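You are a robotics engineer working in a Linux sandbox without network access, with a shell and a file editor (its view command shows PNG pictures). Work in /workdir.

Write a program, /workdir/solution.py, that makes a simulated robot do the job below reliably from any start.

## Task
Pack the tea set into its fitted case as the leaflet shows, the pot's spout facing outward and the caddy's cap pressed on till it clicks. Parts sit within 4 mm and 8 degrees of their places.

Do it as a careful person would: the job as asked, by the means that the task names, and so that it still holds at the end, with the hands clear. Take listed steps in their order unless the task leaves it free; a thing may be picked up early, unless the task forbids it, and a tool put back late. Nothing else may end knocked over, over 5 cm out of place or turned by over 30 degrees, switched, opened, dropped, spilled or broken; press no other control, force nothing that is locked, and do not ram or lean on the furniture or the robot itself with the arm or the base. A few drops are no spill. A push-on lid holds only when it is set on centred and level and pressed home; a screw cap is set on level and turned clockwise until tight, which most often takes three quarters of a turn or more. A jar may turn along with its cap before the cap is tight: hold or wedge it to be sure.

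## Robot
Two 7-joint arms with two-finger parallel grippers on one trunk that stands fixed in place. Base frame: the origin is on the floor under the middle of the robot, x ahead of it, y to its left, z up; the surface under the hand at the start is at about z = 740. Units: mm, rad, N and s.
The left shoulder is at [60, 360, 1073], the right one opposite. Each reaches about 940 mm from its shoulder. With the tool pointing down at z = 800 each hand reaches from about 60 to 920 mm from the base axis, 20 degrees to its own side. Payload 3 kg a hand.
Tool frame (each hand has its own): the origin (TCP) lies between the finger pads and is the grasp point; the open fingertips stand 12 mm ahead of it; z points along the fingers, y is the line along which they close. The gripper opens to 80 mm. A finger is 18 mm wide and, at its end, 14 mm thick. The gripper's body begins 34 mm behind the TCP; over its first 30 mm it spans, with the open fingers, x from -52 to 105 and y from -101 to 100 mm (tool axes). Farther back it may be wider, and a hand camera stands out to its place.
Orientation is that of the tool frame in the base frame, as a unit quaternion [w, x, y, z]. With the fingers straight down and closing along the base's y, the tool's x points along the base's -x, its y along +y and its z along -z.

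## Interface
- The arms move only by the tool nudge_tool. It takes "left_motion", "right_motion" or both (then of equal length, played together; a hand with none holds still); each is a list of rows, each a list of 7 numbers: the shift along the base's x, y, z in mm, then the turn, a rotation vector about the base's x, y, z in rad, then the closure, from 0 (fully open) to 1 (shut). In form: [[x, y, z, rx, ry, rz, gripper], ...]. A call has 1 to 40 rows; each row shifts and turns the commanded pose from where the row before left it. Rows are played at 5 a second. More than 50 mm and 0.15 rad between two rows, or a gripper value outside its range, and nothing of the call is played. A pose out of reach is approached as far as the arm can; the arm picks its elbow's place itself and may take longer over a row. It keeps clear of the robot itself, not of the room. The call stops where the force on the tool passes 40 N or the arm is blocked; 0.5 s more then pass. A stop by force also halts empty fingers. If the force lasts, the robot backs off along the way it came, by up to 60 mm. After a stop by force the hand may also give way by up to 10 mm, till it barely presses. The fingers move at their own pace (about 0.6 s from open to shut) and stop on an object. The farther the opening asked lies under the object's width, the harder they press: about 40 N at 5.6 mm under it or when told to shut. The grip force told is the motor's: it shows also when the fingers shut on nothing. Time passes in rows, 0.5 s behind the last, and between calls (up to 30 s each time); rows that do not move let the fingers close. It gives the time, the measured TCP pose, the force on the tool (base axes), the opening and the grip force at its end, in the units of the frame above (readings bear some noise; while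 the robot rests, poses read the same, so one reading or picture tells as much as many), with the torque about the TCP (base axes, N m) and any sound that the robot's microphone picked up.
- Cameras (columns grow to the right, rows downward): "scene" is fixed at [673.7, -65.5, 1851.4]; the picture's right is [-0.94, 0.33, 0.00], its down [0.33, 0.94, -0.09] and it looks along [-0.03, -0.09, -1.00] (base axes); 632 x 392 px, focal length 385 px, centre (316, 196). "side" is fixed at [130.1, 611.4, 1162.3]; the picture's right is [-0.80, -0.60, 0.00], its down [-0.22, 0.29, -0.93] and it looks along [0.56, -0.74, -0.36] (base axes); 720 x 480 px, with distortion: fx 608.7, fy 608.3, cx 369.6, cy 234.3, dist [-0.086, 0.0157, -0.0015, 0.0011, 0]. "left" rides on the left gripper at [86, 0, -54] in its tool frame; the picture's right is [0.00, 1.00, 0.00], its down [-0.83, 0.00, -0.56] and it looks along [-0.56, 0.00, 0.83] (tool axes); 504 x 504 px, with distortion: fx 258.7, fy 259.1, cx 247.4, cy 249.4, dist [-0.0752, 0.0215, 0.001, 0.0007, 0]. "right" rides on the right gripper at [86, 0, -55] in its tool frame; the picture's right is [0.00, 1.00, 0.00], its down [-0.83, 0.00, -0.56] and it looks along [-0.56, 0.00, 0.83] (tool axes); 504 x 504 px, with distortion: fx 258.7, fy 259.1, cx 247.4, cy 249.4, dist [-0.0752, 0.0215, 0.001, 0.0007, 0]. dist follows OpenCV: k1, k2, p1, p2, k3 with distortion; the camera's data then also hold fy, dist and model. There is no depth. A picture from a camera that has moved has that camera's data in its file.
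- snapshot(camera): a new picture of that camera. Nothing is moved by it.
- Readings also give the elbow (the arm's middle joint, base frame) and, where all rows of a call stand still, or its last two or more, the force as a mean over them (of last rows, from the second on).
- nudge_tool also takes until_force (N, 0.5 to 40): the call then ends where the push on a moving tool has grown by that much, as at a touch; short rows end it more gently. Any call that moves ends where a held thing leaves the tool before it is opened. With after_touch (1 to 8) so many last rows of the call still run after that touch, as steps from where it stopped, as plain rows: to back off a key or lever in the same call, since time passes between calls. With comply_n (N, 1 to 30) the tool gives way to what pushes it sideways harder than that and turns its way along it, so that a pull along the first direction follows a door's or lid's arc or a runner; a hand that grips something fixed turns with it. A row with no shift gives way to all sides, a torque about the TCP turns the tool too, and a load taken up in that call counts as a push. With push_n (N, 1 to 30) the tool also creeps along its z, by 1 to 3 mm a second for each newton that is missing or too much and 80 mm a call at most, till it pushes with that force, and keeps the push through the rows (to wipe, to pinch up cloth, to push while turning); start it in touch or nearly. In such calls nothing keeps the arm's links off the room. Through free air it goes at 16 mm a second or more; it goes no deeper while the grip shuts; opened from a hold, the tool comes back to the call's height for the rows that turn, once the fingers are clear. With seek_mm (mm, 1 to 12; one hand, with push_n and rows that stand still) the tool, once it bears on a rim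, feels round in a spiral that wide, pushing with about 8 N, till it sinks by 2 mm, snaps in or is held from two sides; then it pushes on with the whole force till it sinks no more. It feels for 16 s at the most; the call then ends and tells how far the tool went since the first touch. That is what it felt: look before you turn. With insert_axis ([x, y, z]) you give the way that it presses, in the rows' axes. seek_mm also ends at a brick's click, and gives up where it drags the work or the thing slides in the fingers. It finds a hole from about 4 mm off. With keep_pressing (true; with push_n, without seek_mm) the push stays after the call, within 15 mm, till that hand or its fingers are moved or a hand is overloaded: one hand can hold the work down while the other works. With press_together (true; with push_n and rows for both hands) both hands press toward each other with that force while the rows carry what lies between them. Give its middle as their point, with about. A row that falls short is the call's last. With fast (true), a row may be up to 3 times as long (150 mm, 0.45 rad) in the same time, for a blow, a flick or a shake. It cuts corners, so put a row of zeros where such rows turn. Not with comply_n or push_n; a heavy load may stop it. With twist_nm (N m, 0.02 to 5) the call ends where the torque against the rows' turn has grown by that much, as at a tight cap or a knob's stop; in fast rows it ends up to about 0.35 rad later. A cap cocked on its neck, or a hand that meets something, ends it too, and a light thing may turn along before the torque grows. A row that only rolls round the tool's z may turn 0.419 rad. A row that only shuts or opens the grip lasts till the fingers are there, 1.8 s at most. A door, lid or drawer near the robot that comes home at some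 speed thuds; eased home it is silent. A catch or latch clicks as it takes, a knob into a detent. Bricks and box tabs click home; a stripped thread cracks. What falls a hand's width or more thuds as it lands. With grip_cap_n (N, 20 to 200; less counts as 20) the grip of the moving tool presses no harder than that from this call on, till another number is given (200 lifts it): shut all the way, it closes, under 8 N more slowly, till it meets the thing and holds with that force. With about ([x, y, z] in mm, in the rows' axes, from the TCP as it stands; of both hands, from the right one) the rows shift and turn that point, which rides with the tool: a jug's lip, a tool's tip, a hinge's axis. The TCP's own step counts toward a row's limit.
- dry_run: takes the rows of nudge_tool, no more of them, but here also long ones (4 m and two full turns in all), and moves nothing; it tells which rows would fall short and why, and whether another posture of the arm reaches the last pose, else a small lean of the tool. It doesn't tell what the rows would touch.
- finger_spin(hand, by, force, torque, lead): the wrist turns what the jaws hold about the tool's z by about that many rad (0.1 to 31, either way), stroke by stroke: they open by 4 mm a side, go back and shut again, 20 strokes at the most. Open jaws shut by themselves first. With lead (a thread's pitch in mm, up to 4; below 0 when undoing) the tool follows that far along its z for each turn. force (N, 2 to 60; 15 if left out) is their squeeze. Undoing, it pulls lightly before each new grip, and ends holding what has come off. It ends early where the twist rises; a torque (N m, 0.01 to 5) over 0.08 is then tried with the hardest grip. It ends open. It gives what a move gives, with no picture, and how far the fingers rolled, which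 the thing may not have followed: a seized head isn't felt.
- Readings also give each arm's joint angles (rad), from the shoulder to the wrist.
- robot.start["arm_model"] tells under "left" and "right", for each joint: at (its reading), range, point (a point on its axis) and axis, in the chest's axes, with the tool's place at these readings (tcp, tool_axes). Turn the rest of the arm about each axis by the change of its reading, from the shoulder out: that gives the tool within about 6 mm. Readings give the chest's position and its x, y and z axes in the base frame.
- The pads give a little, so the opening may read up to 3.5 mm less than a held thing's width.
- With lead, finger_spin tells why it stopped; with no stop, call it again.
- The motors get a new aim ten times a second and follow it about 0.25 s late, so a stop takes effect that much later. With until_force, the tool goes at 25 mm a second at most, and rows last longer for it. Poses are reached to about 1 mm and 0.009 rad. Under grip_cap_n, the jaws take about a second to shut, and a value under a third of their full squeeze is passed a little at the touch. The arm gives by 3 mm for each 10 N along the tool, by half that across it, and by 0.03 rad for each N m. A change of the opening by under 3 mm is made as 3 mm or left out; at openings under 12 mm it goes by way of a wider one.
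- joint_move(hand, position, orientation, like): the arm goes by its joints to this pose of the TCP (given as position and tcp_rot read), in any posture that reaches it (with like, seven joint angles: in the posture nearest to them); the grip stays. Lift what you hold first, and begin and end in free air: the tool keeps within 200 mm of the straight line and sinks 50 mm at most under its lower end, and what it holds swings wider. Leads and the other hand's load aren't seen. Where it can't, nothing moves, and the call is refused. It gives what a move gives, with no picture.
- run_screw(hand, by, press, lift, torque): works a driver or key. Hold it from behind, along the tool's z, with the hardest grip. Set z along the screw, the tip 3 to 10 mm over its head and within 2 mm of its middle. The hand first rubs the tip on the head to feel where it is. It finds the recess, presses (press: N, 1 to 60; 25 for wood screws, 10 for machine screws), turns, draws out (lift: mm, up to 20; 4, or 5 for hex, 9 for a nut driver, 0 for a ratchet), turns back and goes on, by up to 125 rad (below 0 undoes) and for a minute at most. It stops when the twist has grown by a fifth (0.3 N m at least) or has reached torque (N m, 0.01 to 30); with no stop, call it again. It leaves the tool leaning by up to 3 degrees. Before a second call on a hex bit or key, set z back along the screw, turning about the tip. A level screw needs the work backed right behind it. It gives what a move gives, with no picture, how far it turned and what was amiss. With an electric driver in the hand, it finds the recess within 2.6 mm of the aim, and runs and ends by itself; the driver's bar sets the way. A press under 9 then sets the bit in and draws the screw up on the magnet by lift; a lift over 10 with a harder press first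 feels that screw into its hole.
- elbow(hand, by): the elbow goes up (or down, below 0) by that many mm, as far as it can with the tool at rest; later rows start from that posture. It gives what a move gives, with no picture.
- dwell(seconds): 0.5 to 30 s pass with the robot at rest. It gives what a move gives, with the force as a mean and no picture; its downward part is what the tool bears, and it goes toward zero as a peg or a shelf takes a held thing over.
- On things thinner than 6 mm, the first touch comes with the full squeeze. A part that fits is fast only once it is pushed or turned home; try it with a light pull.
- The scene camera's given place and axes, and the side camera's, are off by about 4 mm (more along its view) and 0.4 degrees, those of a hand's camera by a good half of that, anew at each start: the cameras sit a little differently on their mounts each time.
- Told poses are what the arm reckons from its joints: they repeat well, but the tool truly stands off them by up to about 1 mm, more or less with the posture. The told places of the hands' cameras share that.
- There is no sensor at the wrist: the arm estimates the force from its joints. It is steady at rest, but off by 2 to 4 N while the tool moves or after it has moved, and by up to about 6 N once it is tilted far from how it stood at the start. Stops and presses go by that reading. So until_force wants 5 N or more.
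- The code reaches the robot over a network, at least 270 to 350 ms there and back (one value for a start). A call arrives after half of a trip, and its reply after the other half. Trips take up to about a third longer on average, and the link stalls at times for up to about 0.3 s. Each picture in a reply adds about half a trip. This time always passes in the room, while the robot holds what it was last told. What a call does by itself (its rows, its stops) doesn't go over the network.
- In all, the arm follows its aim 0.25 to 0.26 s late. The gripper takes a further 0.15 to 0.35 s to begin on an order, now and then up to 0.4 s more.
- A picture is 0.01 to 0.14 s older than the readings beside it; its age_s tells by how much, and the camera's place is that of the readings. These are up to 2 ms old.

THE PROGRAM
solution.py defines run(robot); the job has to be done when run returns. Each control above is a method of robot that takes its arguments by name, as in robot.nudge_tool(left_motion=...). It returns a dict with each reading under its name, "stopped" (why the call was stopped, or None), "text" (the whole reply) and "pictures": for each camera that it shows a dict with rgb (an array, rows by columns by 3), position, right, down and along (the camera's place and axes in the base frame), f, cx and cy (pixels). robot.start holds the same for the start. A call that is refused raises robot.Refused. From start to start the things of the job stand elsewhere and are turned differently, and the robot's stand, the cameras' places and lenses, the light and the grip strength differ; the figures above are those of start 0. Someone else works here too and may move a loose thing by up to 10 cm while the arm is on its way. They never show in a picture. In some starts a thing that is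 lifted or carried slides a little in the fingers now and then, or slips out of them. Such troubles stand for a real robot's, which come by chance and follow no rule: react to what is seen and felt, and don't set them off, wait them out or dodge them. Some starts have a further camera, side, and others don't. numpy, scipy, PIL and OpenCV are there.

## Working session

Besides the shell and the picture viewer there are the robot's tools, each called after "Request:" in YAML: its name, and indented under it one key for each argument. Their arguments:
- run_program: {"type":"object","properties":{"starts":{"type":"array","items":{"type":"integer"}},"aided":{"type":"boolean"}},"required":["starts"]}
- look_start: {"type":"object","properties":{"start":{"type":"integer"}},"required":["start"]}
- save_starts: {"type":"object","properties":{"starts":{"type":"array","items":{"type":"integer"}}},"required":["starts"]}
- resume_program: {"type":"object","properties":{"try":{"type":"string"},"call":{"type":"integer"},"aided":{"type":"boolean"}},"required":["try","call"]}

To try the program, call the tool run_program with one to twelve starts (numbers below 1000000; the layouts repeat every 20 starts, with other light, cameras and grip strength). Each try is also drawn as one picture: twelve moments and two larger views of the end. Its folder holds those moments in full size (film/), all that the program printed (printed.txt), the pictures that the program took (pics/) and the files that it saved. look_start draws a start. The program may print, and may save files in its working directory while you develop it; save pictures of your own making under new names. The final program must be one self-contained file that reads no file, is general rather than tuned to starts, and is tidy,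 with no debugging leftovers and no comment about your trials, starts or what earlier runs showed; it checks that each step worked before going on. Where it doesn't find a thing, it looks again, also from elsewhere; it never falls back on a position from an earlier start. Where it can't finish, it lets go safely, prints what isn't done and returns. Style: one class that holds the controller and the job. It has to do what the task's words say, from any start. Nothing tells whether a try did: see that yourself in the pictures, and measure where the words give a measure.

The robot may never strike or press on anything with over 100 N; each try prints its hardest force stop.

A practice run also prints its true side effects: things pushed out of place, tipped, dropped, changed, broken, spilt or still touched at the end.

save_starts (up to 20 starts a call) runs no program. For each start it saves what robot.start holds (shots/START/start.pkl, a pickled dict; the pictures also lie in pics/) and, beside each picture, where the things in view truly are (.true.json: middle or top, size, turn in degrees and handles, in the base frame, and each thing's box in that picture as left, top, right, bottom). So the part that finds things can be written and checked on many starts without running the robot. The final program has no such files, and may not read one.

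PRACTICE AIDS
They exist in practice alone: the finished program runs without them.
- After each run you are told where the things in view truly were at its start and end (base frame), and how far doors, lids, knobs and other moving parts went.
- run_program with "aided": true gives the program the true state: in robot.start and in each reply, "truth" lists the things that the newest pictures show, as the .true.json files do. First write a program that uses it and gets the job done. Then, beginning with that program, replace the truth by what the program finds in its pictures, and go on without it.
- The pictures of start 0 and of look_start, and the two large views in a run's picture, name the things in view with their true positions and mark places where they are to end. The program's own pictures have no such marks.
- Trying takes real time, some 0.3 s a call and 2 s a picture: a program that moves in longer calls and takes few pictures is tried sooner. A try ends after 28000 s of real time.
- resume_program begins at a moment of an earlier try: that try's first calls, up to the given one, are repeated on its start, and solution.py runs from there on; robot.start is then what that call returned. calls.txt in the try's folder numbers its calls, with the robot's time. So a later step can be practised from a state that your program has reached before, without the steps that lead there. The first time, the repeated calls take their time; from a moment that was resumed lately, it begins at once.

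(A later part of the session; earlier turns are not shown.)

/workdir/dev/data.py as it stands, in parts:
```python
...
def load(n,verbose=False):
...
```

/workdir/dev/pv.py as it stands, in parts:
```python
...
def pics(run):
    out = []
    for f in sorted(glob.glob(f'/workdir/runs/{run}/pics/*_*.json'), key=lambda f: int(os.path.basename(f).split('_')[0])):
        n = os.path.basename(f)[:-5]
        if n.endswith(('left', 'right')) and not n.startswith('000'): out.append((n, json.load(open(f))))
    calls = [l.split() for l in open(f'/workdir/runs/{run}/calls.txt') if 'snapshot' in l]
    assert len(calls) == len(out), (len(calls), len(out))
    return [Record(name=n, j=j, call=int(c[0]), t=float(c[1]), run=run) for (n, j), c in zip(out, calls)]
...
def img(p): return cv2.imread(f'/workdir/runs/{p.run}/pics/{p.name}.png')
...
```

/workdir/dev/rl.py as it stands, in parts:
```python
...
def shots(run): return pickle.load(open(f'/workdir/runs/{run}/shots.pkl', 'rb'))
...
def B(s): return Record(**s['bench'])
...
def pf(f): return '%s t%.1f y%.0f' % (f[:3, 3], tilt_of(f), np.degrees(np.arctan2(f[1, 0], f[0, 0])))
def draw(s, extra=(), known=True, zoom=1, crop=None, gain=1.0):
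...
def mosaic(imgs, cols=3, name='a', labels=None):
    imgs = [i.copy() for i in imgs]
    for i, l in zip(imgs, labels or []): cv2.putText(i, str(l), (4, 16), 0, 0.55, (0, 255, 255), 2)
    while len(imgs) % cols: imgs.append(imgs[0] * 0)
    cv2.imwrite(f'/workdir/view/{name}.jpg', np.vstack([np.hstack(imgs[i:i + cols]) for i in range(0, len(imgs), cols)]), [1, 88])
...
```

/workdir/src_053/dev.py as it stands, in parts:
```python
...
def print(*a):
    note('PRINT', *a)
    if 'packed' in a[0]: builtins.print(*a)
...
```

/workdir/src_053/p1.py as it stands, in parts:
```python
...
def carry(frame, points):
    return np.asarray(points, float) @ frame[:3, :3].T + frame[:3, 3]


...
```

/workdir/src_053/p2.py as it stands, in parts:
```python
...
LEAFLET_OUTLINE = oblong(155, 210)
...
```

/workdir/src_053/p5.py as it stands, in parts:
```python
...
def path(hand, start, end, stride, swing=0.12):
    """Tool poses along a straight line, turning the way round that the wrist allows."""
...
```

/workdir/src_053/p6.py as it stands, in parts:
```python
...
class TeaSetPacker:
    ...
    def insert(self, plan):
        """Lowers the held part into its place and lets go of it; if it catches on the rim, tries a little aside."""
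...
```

```bash
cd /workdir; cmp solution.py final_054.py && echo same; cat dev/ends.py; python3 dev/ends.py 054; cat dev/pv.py
```

```text
same
import sys; sys.path.insert(0, '/workdir/dev')
from pv import *
prefix = sys.argv[1]
tiles = []
for run in sorted(glob.glob(f'/workdir/runs/{prefix}_start*')):
    run = os.path.basename(run)
    p = pics(run)
    a = img(p[-1]).copy()
    a = cv2.resize(a, (400, 400), interpolation=cv2.INTER_AREA)
    cv2.putText(a, run[4:] + ' t=%d' % p[-1].t, (4, 16), 0, 0.5, (0, 255, 255), 1)
    tiles.append(a)
while len(tiles) % 4: tiles.append(tiles[0] * 0)
cv2.imwrite('/workdir/view/ends.png', np.vstack([np.hstack(tiles[i:i + 4]) for i in range(0, len(tiles), 4)]))
import sys, json, glob, os; sys.path.insert(0, '/workdir/dev')
from rl import *
def pics(run):
    out = []
    for f in sorted(glob.glob(f'/workdir/runs/{run}/pics/*_*.json'), key=lambda f: int(os.path.basename(f).split('_')[0])):
        n = os.path.basename(f)[:-5]
        if n.endswith(('left', 'right')) and not n.startswith('000'): out.append((n, json.load(open(f))))
    calls = [l.split() for l in open(f'/workdir/runs/{run}/calls.txt') if 'snapshot' in l]
    assert len(calls) == len(out), (len(calls), len(out))
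    return [Record(name=n, j=j, call=int(c[0]), t=float(c[1]), run=run) for (n, j), c in zip(out, calls)]
def cam(p):
    j = p.j; return Record(camera=camera_pose(j), focal=np.array([j['f'], j.get('fy', j['f'])]), centre=np.array([j['cx'], j['cy']]), dist=np.array(j['dist']))
def img(p): return cv2.imread(f'/workdir/runs/{p.run}/pics/{p.name}.png')
def crop(p, point, mm=55, size=150):
    v = cam(p); point = np.array(point, float); c = project(v, point); d = (point - v.camera[:3, 3]) @ v.camera[:3, 2]
    if d < 50 or c.min() < 10 or c.max() > 494: return None
    h = int(259 * mm / d); c = np.rint(c).astype(int); b = cv2.copyMakeBorder(img(p), h, h, h, h, 0)
    return cv2.resize(b[c[1]:c[1] + 2 * h, c[0]:c[0] + 2 * h], (size, size), interpolation=cv2.INTER_CUBIC)
```

View /workdir/view/ends.png

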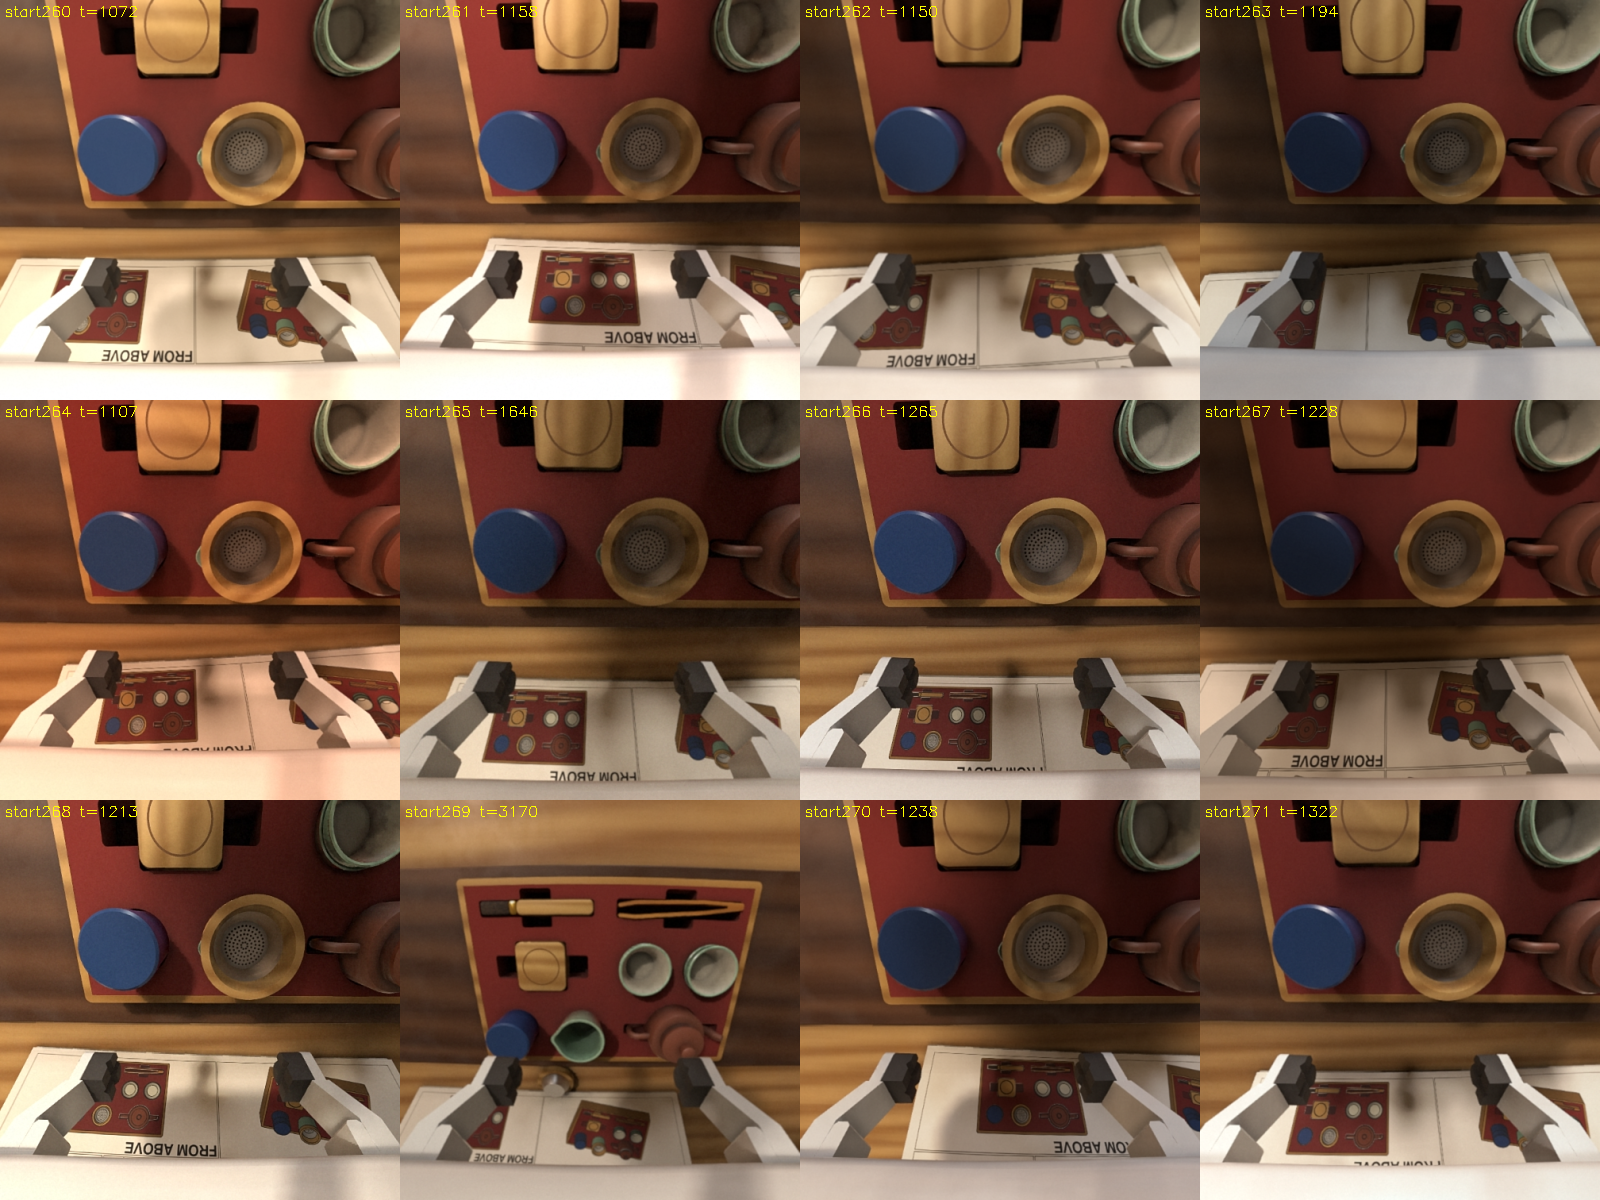

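```bash
cd /workdir; python3 - <<'E'
import sys; sys.path.insert(0,'dev')
from pv import *
P_=pics('054_start269')
sel=[]
for i,p in enumerate(P_):
    c=np.array(p.j['position'])
    if p.t>500 and c[2]<900 and c[0]>690: print(i,p.name,p.call,p.t,c,np.array(p.j['along']).round(2)*10); sel.append(p)
E
cat dev/state.py
```

```text
95 425_left 380 724.9 [701.4 306.9 876.2] [ 2.  -5.3 -8.2]
96 428_left 383 730.1 [704.6 307.9 847. ] [ 1.8 -5.3 -8.3]
198 814_right 755 1478.9 [ 875.7 -215.7  895.6] [-1.2  0.  -9.9]
199 817_right 758 1484.2 [ 875.7 -213.1  864.8] [-1.3 -0.1 -9.9]
228 920_right 859 1691.8 [ 874.1 -212.5  897. ] [-1.3 -0.  -9.9]
229 923_right 862 1697.3 [ 874.3 -211.9  865.4] [-1.2 -0.1 -9.9]
238 960_right 898 1827.9 [ 718.6 -206.6  857.2] [ 5.9  0.2 -8.1]
239 964_right 901 1833.2 [ 718.9 -209.4  827.4] [ 5.9  0.4 -8.1]
317 1226_right 1159 2362.6 [ 869.8 -236.6  896.1] [-1.1  0.5 -9.9]
318 1229_right 1162 2368.2 [ 868.1 -238.1  865.2] [-1.1  0.5 -9.9]
# rebuilds the packer's knowledge from the pictures of a clean-build run
import sys, os; sys.path.insert(0, '/workdir/dev')
from pv import *
exec(open('/workdir/src/p6.py').read())
def picture_of(q): return {**q.j, 'rgb': img(q)[..., ::-1].copy()}
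def hand_of(q): return q.name.split('_')[1]
def rebuild(run):
    cachef = f'/workdir/dev/state_{run}.pkl'
    me = TeaSetPacker.__new__(TeaSetPacker); p = pics(run)
    me.reading = {'left_finger_gap': 80.0, 'right_finger_gap': 80.0}
    if os.path.exists(cachef):
        vars(me).update(pickle.load(open(cachef, 'rb'))); return me, p
    st = {h: json.load(open(f'/workdir/runs/{run}/pics/000_{h}.json')) for h in SIDES}
    ref = pickle.loads(list(pickle.load(open('/workdir/runs/048_start180/states.pkl', 'rb')).values())[0])
    vars(me).update(ref)
    start = f'/workdir/shots/{run.split("start")[1]}/start.pkl'
    s = pickle.load(open(start, 'rb')); me.reading = s
    me.mount = {hand: inverse(me.tool(hand)) @ camera_pose(s['pictures'][hand]) for hand in SIDES}
    queue = list(p)
    def pictures_from(hand, stations):
        for camera, tilt, heading in stations:
            if hand_of(queue[0]) == hand and np.linalg.norm(np.array(queue[0].j['position']) - camera) < 15:
                yield picture_of(queue.pop(0))
    me.pictures_from = pictures_from
    me.take_stock(); del me.pictures_from
    pickle.dump({k: v for k, v in vars(me).items() if k not in ('robot', 'reading')}, open(cachef, 'wb'))
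    return me, p
def pack_first(me, n):
    for k in range(n):
        kind = STEPS[k].kind; part = Record(kind=kind, frame=me.goal(k)); me.packed[k] = part
        me.loose.remove(next(q for q in me.loose if q.kind == kind)) if False else None
        for i, q in enumerate(me.loose):
            if q.kind == kind: del me.loose[i]; break
def view(me, q, gap=80.0):
    me.reading = {'left_finger_gap': gap, 'right_finger_gap': gap}
    return me.view_of(hand_of(q), picture_of(q))
```

```bash
cd /workdir; python3 - <<'E'
exec(open('dev/rl.py').read())
S=shots('053_start249')
for i in (274,275,276,303,304,305):
    s=S[i]; print(i,s['tool'][:3,3],s['tool'][:3,2]*100,s['tool'][:3,1]*100,s['gap'],[pf(f) for k,f in s['parts'] if k=='sieve'])
b=B(S[276]); print(b.case[:3,3],b.tray[:3,3],carry(b.leaflet,np.c_[LEAFLET_OUTLINE,np.zeros(4)]))
mosaic([draw(S[i],known=False,gain=1.3) for i in (274,275,276,303,304,305)],3,labels=[274,275,276,303,304,305])
E
```

```text
274 [812.9 -50.6 880.6] [ 25.2 -27.1 -92.9] [-24.5 -94.7  21. ] 79.6 ['[812.9 -56.4 748.2] t28.2 y89']
275 [808.6 -48.6 807.3] [ 40.2 -28.5 -87. ] [-23.  -95.1  20.5] 67.7 ['[813.1 -55.8 747.4] t27.6 y88']
276 [808.4 -48.5 776.8] [ 39.  -31.6 -86.5] [-26.3 -93.9  22.4] 67.7 ['[813.1 -55.8 746.8] t27.5 y86']
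303 [818.5 -54.8 868.1] [ 29.1 -11.  -95. ] [-35.7 -93.4  -0.2] 79.9 ['[835.  -60.7 742.6] t3.9 y159']
304 [817.2 -53.  800.8] [ 28.8 -11.7 -95. ] [-38.1 -92.5  -0.2] 67.9 ['[834.3 -60.1 740.1] t0.0 y157']
305 [817.5 -53.  770.7] [ 28.6 -12.2 -95.1] [-38.6 -92.2   0.2] 67.9 ['[834.2 -60.  739.9] t0.0 y157']
[ 672.8 -149.5  787.3] [ 679.  -150.1  749.3] [[1000.8  -31.2 1012.8]
 [ 842.6  -32.1  746.2]
 [ 845.2 -452.1  746.2]
 [1003.4 -451.1 1012.8]]
```

View /workdir/view/a.jpg

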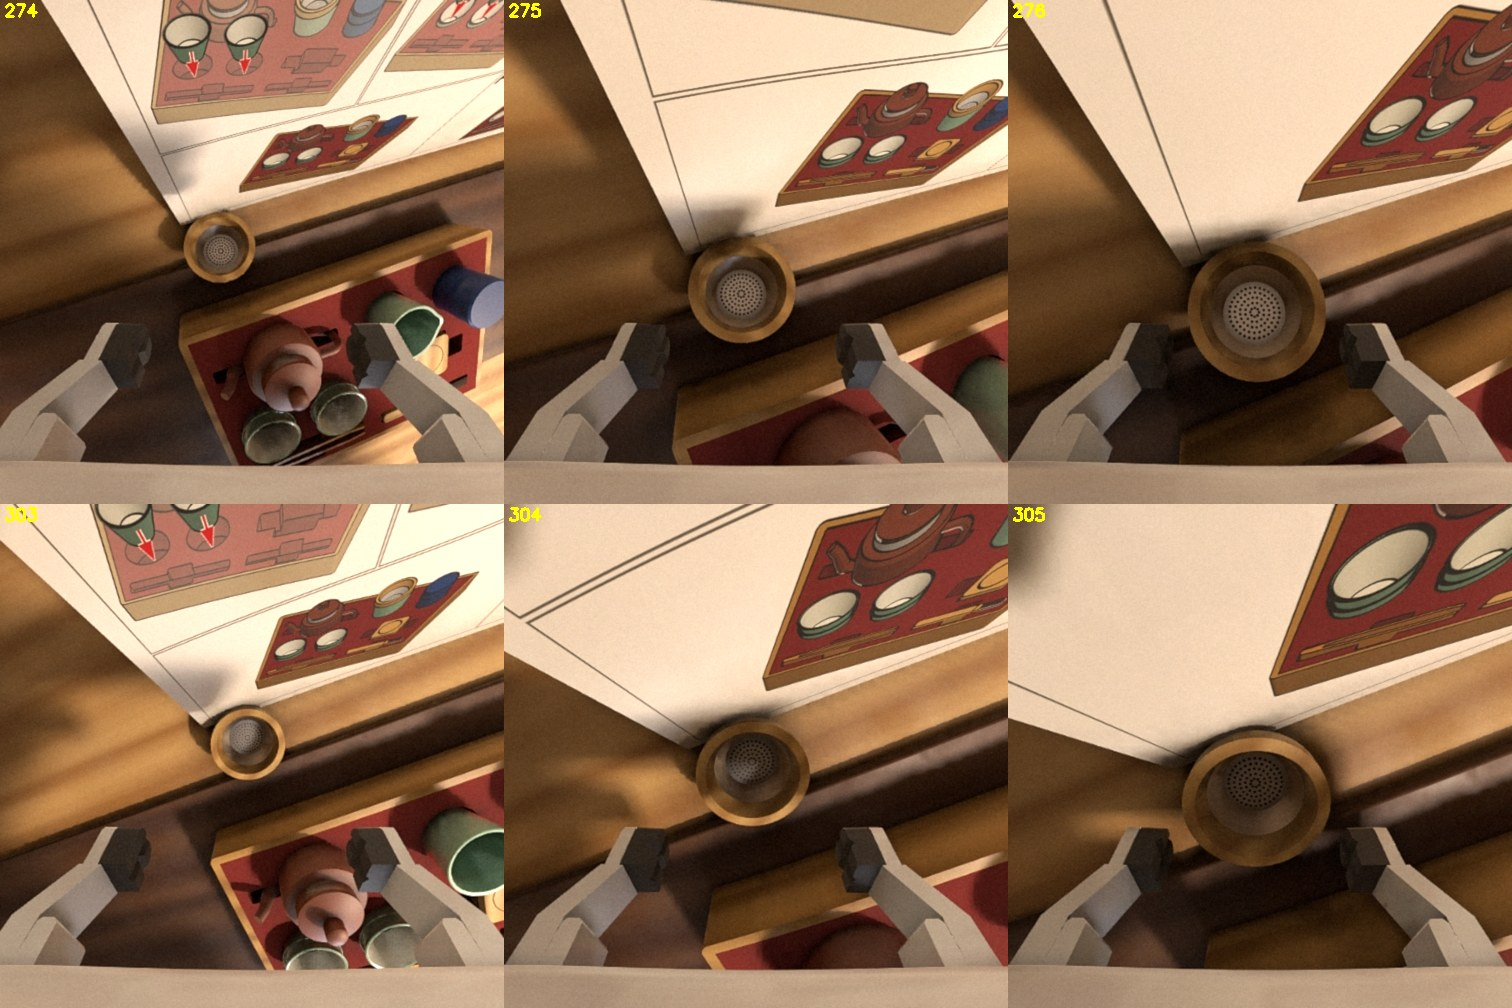

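```bash
cd /workdir; python3 - <<'E'
import sys; sys.path.insert(0,'dev')
from pv import *
P_=pics('054_start269')
ids=[197,198,199,227,228,229,237,238,239,316,317,318]
mosaic([cv2.resize(img(P_[i]),(400,400)) for i in ids],3,labels=['%d t%d'%(i,P_[i].t) for i in ids])
for i in range(165,200): print(i,P_[i].name,P_[i].call,P_[i].t,np.array(P_[i].j['position']))
E
```

```text
165 704_right 649 1230.1 [ 663.2 -379.4 1021.2]
166 707_right 652 1233.8 [ 664.1 -578.8 1022.2]
167 710_right 655 1237.2 [ 564.2 -579.  1022.7]
168 713_right 658 1240.9 [ 563.8 -379.2 1022.3]
169 716_right 661 1244.3 [ 463.1 -378.9 1021.2]
170 719_right 664 1248.0 [ 463.8 -578.4 1021.4]
171 723_left 668 1262.0 [ 413.3  -69.6 1022. ]
172 727_left 671 1265.6 [ 553.6  -69.  1022.3]
173 731_left 675 1270.2 [ 714.1  179.6 1021.4]
174 734_left 678 1273.9 [ 703.2  370.8 1021.7]
175 737_left 681 1277.7 [ 524.3  409.5 1022.3]
176 740_left 684 1281.6 [ 513.   181.5 1021.8]
177 743_left 687 1284.9 [ 383.5  181.  1021. ]
178 747_right 691 1292.3 [ 413.7 -229.6 1021.8]
179 750_right 694 1296.0 [ 553.7 -229.8 1021.5]
180 753_right 697 1299.7 [ 693.5 -289.2 1022.3]
181 756_right 700 1303.5 [ 713.7 -479.5 1021.4]
182 760_right 704 1307.9 [ 522.9 -710.  1022.2]
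183 763_right 707 1311.8 [ 513.6 -478.6 1021.9]
184 766_right 710 1315.1 [ 383.5 -479.5 1022.1]
185 770_right 713 1329.0 [ 523.8 -224.7  997.2]
186 773_right 716 1332.3 [ 613.8 -140.   996.9]
187 776_right 719 1335.8 [ 674.3 -224.1  996.9]
188 779_right 722 1339.2 [ 613.5 -309.9  996.9]
189 782_right 725 1355.4 [524.5 -73.6 996.8]
190 785_right 728 1358.8 [614.7  10.3 997.3]
191 789_right 732 1362.7 [ 613.  -159.6  996.5]
192 792_right 735 1396.0 [ 564.8 -219.6  947.2]
193 796_right 738 1400.5 [ 618.1 -314.3  947. ]
194 799_right 741 1405.0 [563.3 -78.6 947.4]
195 802_right 744 1409.6 [ 618.3 -174.   947. ]
196 807_right 749 1444.9 [ 853.6 -291.3  936.9]
197 809_right 751 1449.9 [ 877.6 -206.3  960. ]
198 814_right 755 1478.9 [ 875.7 -215.7  895.6]
199 817_right 758 1484.2 [ 875.7 -213.1  864.8]
```

View /workdir/view/a.jpg

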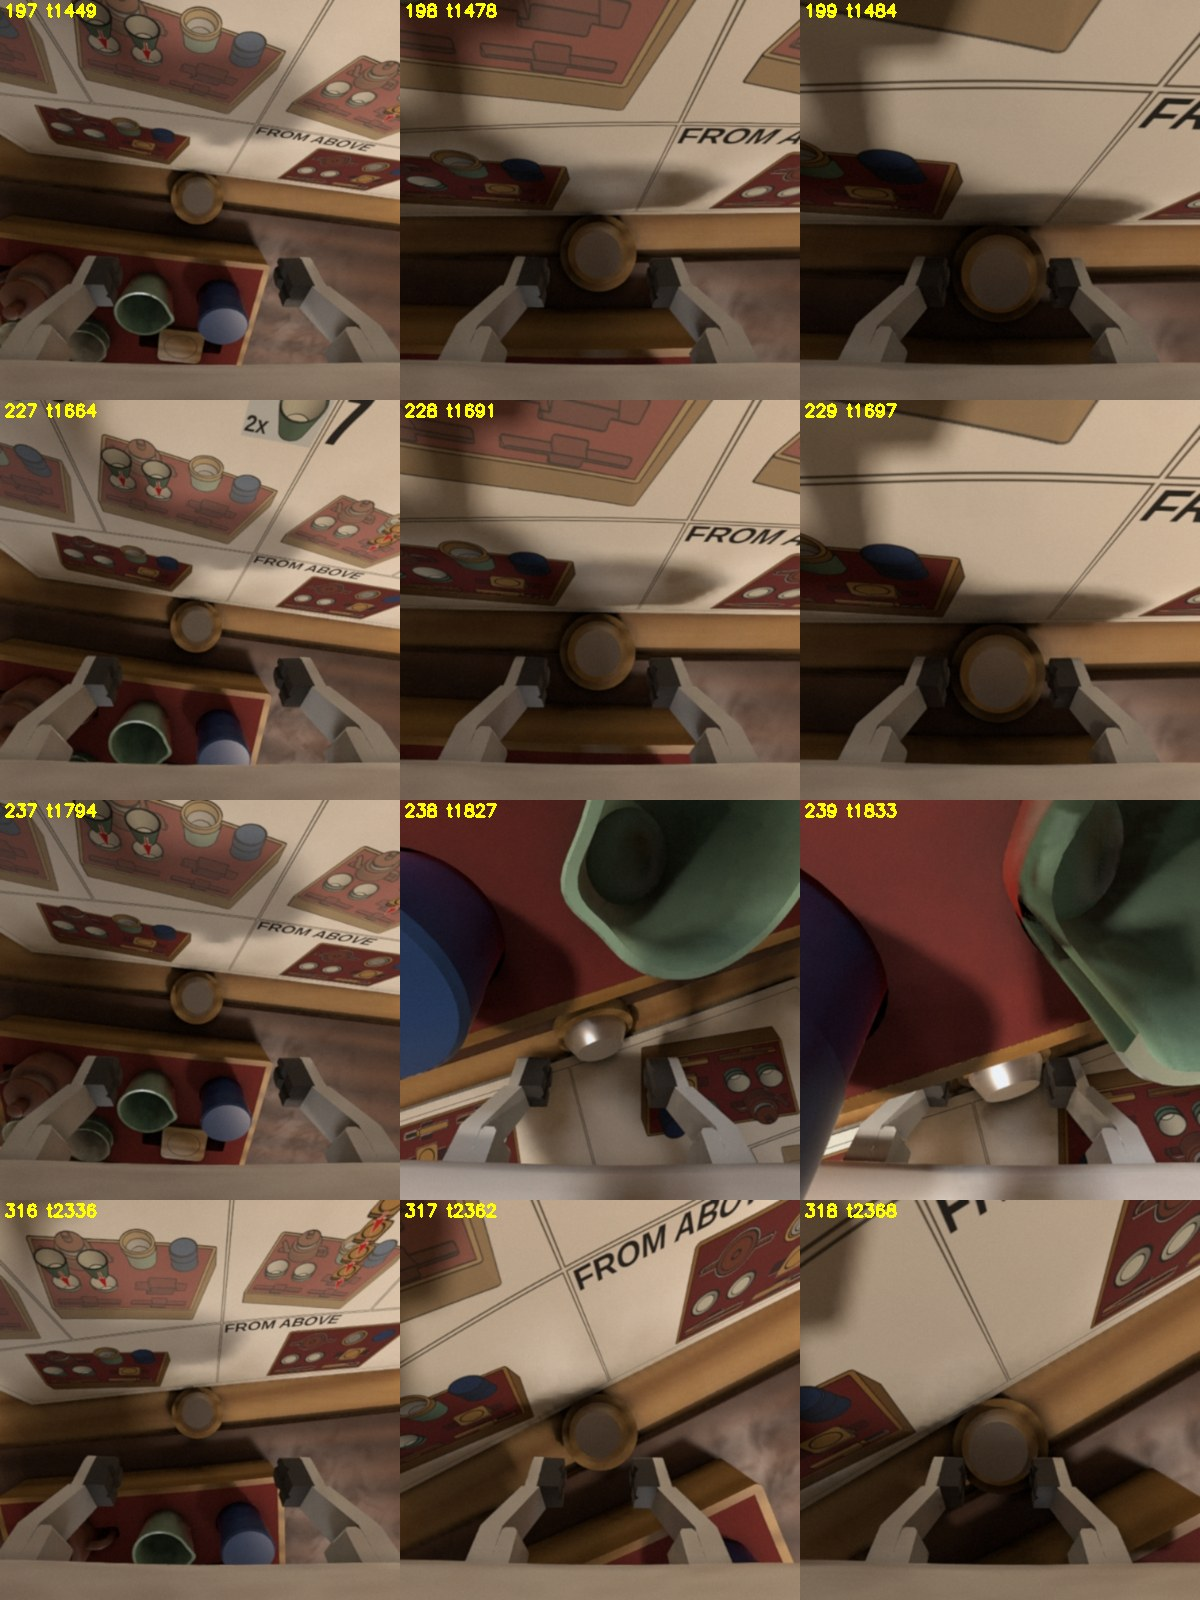

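Request:
save_starts:
  starts: [269]

```text
shots/269: start.pkl, pics/000_scene.true.json, pics/000_right.true.json, pics/000_left.true.json, pics/000_side.true.json
```

```bash
cd /workdir; cat > dev/sv.py <<'E'
import pickle, glob, os, re, sys, numpy as np
from concurrent.futures import ProcessPoolExecutor
def one(f):
    run=f.split('/')[-2]
    try: S=pickle.load(open(f,'rb'))
    except Exception as e: return None
    rows=[]
    for s in S:
        T={t['name'].split()[-1]:t for t in s.get('truth') or []}
        if 'sieve' in T and 'jug' in T and s.get('bench'):
            rows.append((s['t'],s['packed'],*T['sieve']['centre'],T['sieve']['tilt'],T['sieve']['yaw'],*T['jug']['centre'],T['jug']['tilt'],T['jug']['yaw'],s['load'] is not None and s['load'][0]=='sieve'))
    return run,np.array(rows,float)
if __name__=='__main__':
    with ProcessPoolExecutor(4) as ex: R=[r for r in ex.map(one,sorted(glob.glob('runs/*/shots.pkl'))) if r and len(r[1])]
    pickle.dump(R,open('dev/sv.pkl','wb')); print(len(R))
E
time python3 dev/sv.py; nproc
```

```text
81
2
real	0m12.554s
user	0m1.326s
sys	0m3.035s
```

```bash
cd /workdir; python3 - <<'E'
import pickle, numpy as np
R=pickle.load(open('dev/sv.pkl','rb'))
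w=lambda a:(a+180)%360-180
out=[]
for run,A in R:
    seated=(np.hypot(A[:,2]-A[:,7],A[:,3]-A[:,8])<4)&(abs(A[:,4]-815)<2)&(A[:,12]==0)&(abs(A[:,9]-788)<2)
    i=0
    while i<len(A):
        if seated[i]:
            j=i
            while j+1<len(A) and A[j+1,12]==0 and np.hypot(A[j+1,2]-A[j+1,7],A[j+1,3]-A[j+1,8])<5 and abs(A[j+1,4]-815)<3: j+=1
            seg=A[i:j+1]; dur=seg[-1,0]-seg[0,0]
            thrown=j+1<len(A) and A[j+1,12]==0
            if dur>60 or thrown:
                rel=w(seg[:,6]-seg[:,11])
                out.append((rel[0],rel[-1],run,dur,np.abs(w(np.diff(seg[:,6]))).sum(),w(seg[-1,11]-seg[0,11]),thrown,seg[0,2]-seg[0,7],seg[0,3]-seg[0,8],seg[-1,2]-seg[-1,7],seg[-1,3]-seg[-1,8],seg[:,5].max(),seg[0,1],A[min(j+1,len(A)-1),1]))
            i=j+1
        else: i+=1
for o in sorted(out,key=lambda o:o[4]/max(o[3],100)): print('rel %4.0f->%4.0f %-14s dur %4.0f creep %3.0f jug %3.0f thrown %d off %2.0f %2.0f -> %2.0f %2.0f tilt %d packed %d-%d'%o)
E
```

```text
rel   -9->  -9 010_start6     dur   82 creep   0 jug   0 thrown 0 off  1  0 ->  1  0 tilt 0 packed 3-4
rel    5->   5 010_start8     dur  448 creep   0 jug   0 thrown 0 off -1 -1 -> -1 -1 tilt 0 packed 3-11
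rel  -23-> -23 027_start4     dur  259 creep   0 jug   0 thrown 0 off  0  0 ->  0  0 tilt 0 packed 14-17
rel  108-> 108 039_start61    dur  155 creep   0 jug   0 thrown 0 off  0 -1 ->  0  0 tilt 0 packed 2-2
rel   12->  12 039_start64    dur  153 creep   0 jug   0 thrown 0 off  0  0 ->  0  0 tilt 0 packed 2-2
rel   14->  14 039_start71    dur  146 creep   0 jug   0 thrown 0 off -1  0 -> -1  0 tilt 0 packed 2-2
rel   35->  35 040_start65    dur  939 creep   0 jug   0 thrown 0 off -1  0 -> -1  0 tilt 0 packed 3-17
rel    5->   5 040_start68    dur  997 creep   0 jug   0 thrown 0 off  0  1 ->  0  0 tilt 0 packed 3-17
rel  -71-> -71 040_start70    dur  164 creep   0 jug   0 thrown 0 off  0  0 ->  0  0 tilt 0 packed 3-4
rel  170-> 170 040_start72    dur  897 creep   0 jug   0 thrown 0 off  0  0 ->  0  0 tilt 0 packed 6-15
rel  -18-> -18 040_start73    dur  949 creep   0 jug   0 thrown 0 off  0  0 ->  0  0 tilt 0 packed 3-17
rel    1->   1 041_start128   dur  868 creep   0 jug   0 thrown 0 off  0  0 ->  0  0 tilt 0 packed 3-17
rel   99->  99 041_start135   dur  784 creep   0 jug   0 thrown 0 off  0  1 ->  0  1 tilt 0 packed 3-17
rel -125->-125 041_start136   dur  868 creep   0 jug   0 thrown 0 off  0 -1 ->  0 -1 tilt 0 packed 3-17
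rel  -12-> -12 041_start137   dur  886 creep   0 jug   0 thrown 0 off  1  0 ->  1 -1 tilt 0 packed 3-17
rel  101-> 101 041_start138   dur 1044 creep   0 jug   0 thrown 0 off  0  0 ->  0  0 tilt 0 packed 3-17
rel   -4->  -4 042_start140   dur  803 creep   0 jug   0 thrown 0 off  0  0 ->  0  0 tilt 0 packed 3-17
rel   55->  56 042_start143   dur  922 creep   0 jug  -1 thrown 0 off  0  0 ->  0  1 tilt 0 packed 3-17
rel   34->  34 042_start145   dur  808 creep   0 jug   0 thrown 0 off  0  0 ->  0  0 tilt 0 packed 3-17
rel   -7->  -7 042_start146   dur  234 creep   0 jug   0 thrown 1 off  0  0 ->  0  0 tilt 0 packed 3-6
rel  -37-> -37 042_start146   dur   30 creep   0 jug   0 thrown 1 off  0  0 ->  0  0 tilt 0 packed 6-7
rel    6->   6 042_start147   dur  905 creep   0 jug   0 thrown 0 off  1  0 ->  1  0 tilt 0 packed 3-17
rel  -76-> -76 042_start150   dur 1023 creep   0 jug   0 thrown 0 off -1  1 -> -1  1 tilt 0 packed 3-17
rel  110-> 109 042_start158   dur  859 creep   0 jug   1 thrown 0 off -1 -1 ->  0 -1 tilt 0 packed 3-17
rel    1->   1 043_start167   dur  211 creep   0 jug   0 thrown 1 off  0  0 ->  0  0 tilt 0 packed 3-6
rel  -77-> -77 043_start170   dur 1070 creep   0 jug   0 thrown 0 off  0  0 ->  0  0 tilt 0 packed 3-17
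rel  -76-> -76 043_start173   dur  949 creep   0 jug   0 thrown 0 off  0  1 ->  0  1 tilt 0 packed 3-17
rel    6->   6 043_start177   dur  106 creep   0 jug   0 thrown 0 off  0  0 ->  0  0 tilt 0 packed 16-15
rel    5->   5 048_start183   dur 1001 creep   0 jug   0 thrown 0 off  0  0 ->  0  1 tilt 0 packed 3-17
rel   -3->  -4 048_start186   dur 1878 creep   0 jug   1 thrown 0 off  0  0 ->  0  1 tilt 0 packed 3-15
rel    0->   0 048_start188   dur  850 creep   0 jug   0 thrown 0 off  0  0 ->  0  0 tilt 0 packed 3-17
rel -124->-124 048_start196   dur  935 creep   0 jug   0 thrown 0 off  0  1 ->  0  1 tilt 0 packed 3-17
rel  104-> 104 048_start198   dur  836 creep   0 jug   0 thrown 0 off  0  1 ->  0  1 tilt 0 packed 3-17
rel   -7->  -7 051_start229   dur  258 creep   0 jug   0 thrown 0 off  0  0 ->  0  0 tilt 0 packed 15-17
rel   -7->  -7 052_start229   dur  172 creep   0 jug   0 thrown 0 off  0  0 ->  0  0 tilt 0 packed 15-15
rel  104-> 104 053_start252   dur 1267 creep   0 jug   0 thrown 0 off  1  1 ->  1  1 tilt 0 packed 3-17
rel    0->   0 053_start257   dur 1374 creep   0 jug   0 thrown 0 off  0  1 ->  0  1 tilt 0 packed 3-17
rel  103-> 104 040_start75    dur 2284 creep   1 jug   0 thrown 0 off  0  0 ->  0  0 tilt 0 packed 3-15
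rel   96->  96 042_start141   dur  804 creep   1 jug   1 thrown 0 off  0  0 ->  0  0 tilt 0 packed 3-17
rel    1->   0 053_start251   dur 1517 creep   2 jug  -1 thrown 0 off -1  1 ->  1  1 tilt 0 packed 3-17
rel    0->   0 043_start164   dur  924 creep   2 jug  -2 thrown 0 off  0  0 -> -1 -1 tilt 0 packed 3-17
rel  -66-> -68 041_start130   dur  906 creep   2 jug   0 thrown 0 off  0  0 ->  0  0 tilt 0 packed 3-17
rel    0->   0 048_start180   dur  880 creep   3 jug  -1 thrown 0 off  0  1 -> -1  1 tilt 0 packed 3-17
rel   23->  22 040_start67    dur  860 creep   3 jug  -2 thrown 0 off  0  0 ->  0  0 tilt 0 packed 3-17
rel    3->   6 048_start182   dur  829 creep   3 jug   0 thrown 0 off  0  0 ->  0  1 tilt 0 packed 3-17
rel  109-> 113 041_start132   dur  786 creep   4 jug   0 thrown 0 off  0  0 ->  0  1 tilt 0 packed 3-17
rel -128->-121 040_start76    dur 1296 creep   7 jug   0 thrown 0 off  1 -1 ->  0  0 tilt 0 packed 3-17
rel   -6->  -6 010_start9     dur  176 creep   1 jug  -1 thrown 1 off  0  0 ->  0  0 tilt 0 packed 3-6
rel    2->   7 053_start248   dur 2030 creep  13 jug   0 thrown 0 off  0 -1 ->  1  0 tilt 0 packed 3-17
rel   -5-> -11 040_start66    dur  903 creep   6 jug   0 thrown 0 off -1  0 ->  0  0 tilt 0 packed 3-17
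rel  -17-> -19 040_start69    dur 1046 creep   7 jug   7 thrown 0 off  0  1 -> -1  0 tilt 0 packed 3-15
rel  107-> 116 048_start195   dur  875 creep   6 jug  -3 thrown 0 off  0 -1 ->  0  0 tilt 0 packed 3-17
rel  -73-> -70 041_start133   dur  716 creep   6 jug  -1 thrown 1 off  0 -1 ->  0 -1 tilt 0 packed 3-14
rel    2->  -6 043_start167   dur  873 creep   8 jug   0 thrown 0 off  1  0 ->  0  1 tilt 0 packed 6-17
rel   38->  51 053_start245   dur 1289 creep  14 jug  -3 thrown 0 off  0  0 ->  0 -1 tilt 0 packed 3-17
rel   -3->   0 039_start60    dur  149 creep   2 jug  -1 thrown 0 off  1  0 ->  0  0 tilt 0 packed 2-2
rel   -2->   0 042_start142   dur  817 creep  11 jug  -1 thrown 0 off  0  1 ->  0 -1 tilt 0 packed 3-17
rel   96->  90 010_start1     dur  390 creep   6 jug   0 thrown 0 off  0 -1 ->  1  0 tilt 0 packed 3-10
rel    5->   6 043_start177   dur  876 creep  14 jug  -3 thrown 0 off  1  1 ->  1  0 tilt 0 packed 3-15
rel   -2->  15 041_start139   dur  902 creep  15 jug  -2 thrown 0 off  1  1 ->  1  1 tilt 0 packed 3-17
rel   -4->  15 053_start242   dur 1245 creep  21 jug   2 thrown 0 off -1  1 ->  0  1 tilt 0 packed 3-17
rel    4-> -18 053_start244   dur 1284 creep  22 jug   0 thrown 0 off  0  0 -> -1  0 tilt 0 packed 3-11
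rel   43->  58 043_start169   dur  909 creep  16 jug   1 thrown 0 off  0  0 ->  0  1 tilt 0 packed 3-17
rel   -1->   0 053_start240   dur 1143 creep  23 jug   4 thrown 0 off  0  0 -> -1  1 tilt 0 packed 3-17
rel   -6->   0 041_start129   dur  798 creep  18 jug   2 thrown 0 off  0  0 ->  0  1 tilt 0 packed 3-17
rel   77->  71 041_start134   dur  796 creep  18 jug   2 thrown 0 off -1  0 -> -1 -1 tilt 0 packed 3-17
rel   -3->  18 041_start131   dur  889 creep  22 jug   1 thrown 0 off  0  0 ->  0  1 tilt 0 packed 3-17
rel  102-> 130 053_start255   dur 1136 creep  30 jug   2 thrown 0 off  0  0 ->  1  0 tilt 0 packed 3-17
rel   -4-> -23 043_start171   dur  914 creep  29 jug   0 thrown 0 off  0  0 ->  1  0 tilt 0 packed 3-17
rel   -9-> -11 053_start249   dur  371 creep  13 jug   3 thrown 1 off  0  1 -> -1 -1 tilt 0 packed 3-10
rel   -3->  14 043_start179   dur  987 creep  36 jug   1 thrown 0 off -1  1 -> -1  0 tilt 0 packed 3-17
rel  108-> 113 048_start192   dur  245 creep   9 jug  -4 thrown 0 off  0  0 ->  0  0 tilt 0 packed 3-5
rel  -46-> -25 042_start153   dur  572 creep  21 jug   0 thrown 0 off  1  0 ->  0  1 tilt 0 packed 6-17
rel   14->   7 039_start62    dur  150 creep   6 jug   1 thrown 0 off  0  0 ->  0  1 tilt 0 packed 2-2
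rel  109-> 139 048_start192   dur  767 creep  34 jug   0 thrown 0 off  0  0 ->  1  0 tilt 0 packed 6-17
rel   35->  63 048_start185   dur  967 creep  48 jug   0 thrown 0 off  1 -1 -> -1  1 tilt 0 packed 3-17
rel   -5-> -41 042_start166   dur  864 creep  43 jug   3 thrown 0 off -1  1 ->  0 -1 tilt 0 packed 3-17
rel   83->  51 043_start174   dur  898 creep  46 jug  -4 thrown 0 off  0  0 -> -1 -1 tilt 0 packed 3-17
rel  -71-> -56 042_start153   dur  246 creep  15 jug   0 thrown 1 off  1  0 -> -1  0 tilt 0 packed 3-6
rel    5->  -9 010_start3     dur  135 creep  10 jug   4 thrown 1 off  1  0 ->  1  0 tilt 0 packed 3-6
rel  120-> 155 040_start72    dur  273 creep  32 jug  -3 thrown 0 off -1  0 ->  1  0 tilt 0 packed 3-5
rel   17->  42 039_start63    dur  154 creep  21 jug  -4 thrown 0 off  1 -1 ->  0 -1 tilt 0 packed 2-2
rel    0-> -45 042_start144   dur  298 creep  41 jug   4 thrown 1 off  0  0 -> -1 -1 tilt 0 packed 3-8
```

```bash
cd /workdir; python3 - <<'E'
import pickle, numpy as np
R=dict(pickle.load(open('dev/sv.pkl','rb')))
for run in ['043_start174','042_start166','048_start185','043_start179','043_start171','053_start255','041_start131','041_start134','053_start248','042_start144','041_start133','053_start244']:
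    A=R[run]; A=A[(A[:,1]>=3)&(A[:,12]==0)&(abs(A[:,4]-815)<3)]
    last=None; s=''
    for r in A:
        k=(r[6],r[11])
        if k!=last: s+=' %d/p%d:%d,%d'%(r[0],r[1],r[6],r[11]); last=k
    print(run,s,'| end',A[-1,0])
E
```

```text
043_start174  394/p3:-7,-90 428/p4:-21,-92 580/p6:-48,-91 936/p11:-43,-94 | end 1293.1
042_start166  345/p3:-95,-90 536/p5:-90,-90 597/p6:-128,-87 | end 1209.5
048_start185  390/p3:-55,-90 549/p6:-29,-91 627/p7:-17,-92 685/p8:-27,-90 | end 1358.0
043_start179  376/p3:-92,-89 531/p6:-71,-89 638/p7:-69,-90 695/p8:-65,-91 845/p10:-74,-88 | end 1363.9
043_start171  357/p3:-94,-90 560/p6:-89,-90 641/p7:-95,-89 703/p8:-113,-90 | end 1271.3
053_start255  404/p3:12,-90 759/p9:42,-88 | end 1539.9
041_start131  350/p3:-92,-89 511/p6:-70,-88 | end 1239.9
041_start134  346/p3:-13,-90 534/p6:-18,-86 597/p7:-24,-89 656/p8:-17,-88 | end 1142.7
053_start248  367/p3:-89,-91 845/p10:-90,-91 974/p10:-81,-91 1325/p13:-84,-91 | end 2397.4
042_start144  350/p3:-90,-90 536/p6:-129,-87 602/p7:-131,-86 1406/p16:-115,-86 | end 1432.3
041_start133  361/p3:-165,-92 565/p5:-161,-93 883/p10:-163,-93 1333/p16:-172,-92 | end 1362.8
053_start244  365/p3:-86,-90 524/p6:-108,-90 | end 1650.4
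```

```bash
cd /workdir; cat > dev/sv2.py <<'E'
import pickle, glob, re, numpy as np
w=lambda a:(a+180)%360-180
ev=[]
for f in sorted(glob.glob('runs/04[0-8]*/shots.pkl')+glob.glob('runs/053*/shots.pkl')):
    run=f.split('/')[-2]; S=pickle.load(open(f,'rb'))
    log=open(f.replace('shots.pkl','log.txt')).read().split('\n')
    rel=[(float(l.split()[0]),l) for l in log if ' release ' in l]
    prev=None
    for i,s in enumerate(S):
        T={t['name'].split()[-1]:t for t in s.get('truth') or []}
        if 'sieve' not in T or s['packed']<4 and not prev: continue
        sv=T['sieve']
        cur=(i,s,sv)
        if prev and abs(prev[2]['centre'][2]-815)<2 and not (s['load'] and s['load'][0]=='sieve') and not (prev[1]['load'] and prev[1]['load'][0]=='sieve'):
            r=[l for t,l in rel if prev[1]['t']<t<=s['t']]
            ev.append(dict(run=run,i0=prev[0],i=i,t0=prev[1]['t'],t=s['t'],packed=prev[1]['packed'],l0=prev[1]['load'] and prev[1]['load'][0],l1=s['load'] and s['load'][0],hand=prev[1]['hand'],d=abs(w(sv['yaw']-prev[2]['yaw'])),gone=np.linalg.norm(np.subtract(sv['centre'],prev[2]['centre']))>3.1,rel=r,tool=prev[1]['tool'],case=prev[1]['bench']['case']))
        prev=cur
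pickle.dump(ev,open('dev/sv2.pkl','wb'))
E
python3 dev/sv2.py; python3 - <<'E'
import pickle, numpy as np, collections
ev=pickle.load(open('/workdir/dev/sv2.pkl','rb'))
C=collections.defaultdict(lambda:[0,0,0])
for e in ev:
    k=(e['packed'],e['l0'],e['l1'],len(e['rel'])); C[k][0]+=1; C[k][1]+=e['d']>1 and not e['gone']; C[k][2]+=e['gone']
for k in sorted(C,key=str):
    if C[k][1]+C[k][2] or k[3] and C[k][0]>15: print(k,C[k])
E
```

```text
(10, 'cup', None, 1) [63, 1, np.int64(1)]
(10, None, 'cup', 0) [63, 3, np.int64(0)]
(10, None, None, 0) [251, 2, np.int64(1)]
(11, 'saucer', None, 1) [60, 0, np.int64(0)]
(11, None, 'saucer', 0) [60, 1, np.int64(0)]
(12, 'saucer', None, 1) [59, 0, np.int64(0)]
(13, 'saucer', None, 1) [63, 0, np.int64(0)]
(13, None, 'saucer', 0) [63, 1, np.int64(0)]
(13, None, None, 0) [282, 1, np.int64(0)]
(14, 'saucer', None, 1) [66, 0, np.int64(0)]
(14, None, 'saucer', 0) [67, 0, np.int64(1)]
(15, 'tongs', 'tongs', 1) [55, 0, np.int64(0)]
(15, 'tongs', None, 1) [36, 0, np.int64(0)]
(15, None, None, 0) [707, 1, np.int64(0)]
(16, 'brush', 'brush', 1) [56, 0, np.int64(0)]
(4, 'infuser', None, 1) [78, 0, np.int64(0)]
(4, None, 'infuser', 0) [78, 4, np.int64(0)]
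(5, 'lid', 'lid', 0) [81, 1, np.int64(0)]
(5, 'lid', None, 1) [62, 2, np.int64(0)]
(6, 'cap', None, 1) [62, 27, np.int64(3)]
(6, None, 'cap', 0) [62, 2, np.int64(0)]
(7, 'cup', None, 1) [61, 0, np.int64(0)]
(7, None, 'cup', 0) [62, 8, np.int64(1)]
(8, 'cup', None, 1) [60, 0, np.int64(0)]
(8, None, 'cup', 0) [61, 7, np.int64(2)]
(8, None, None, 0) [225, 2, np.int64(0)]
(9, 'cup', None, 1) [60, 1, np.int64(0)]
(9, None, 'cup', 0) [60, 2, np.int64(1)]
```

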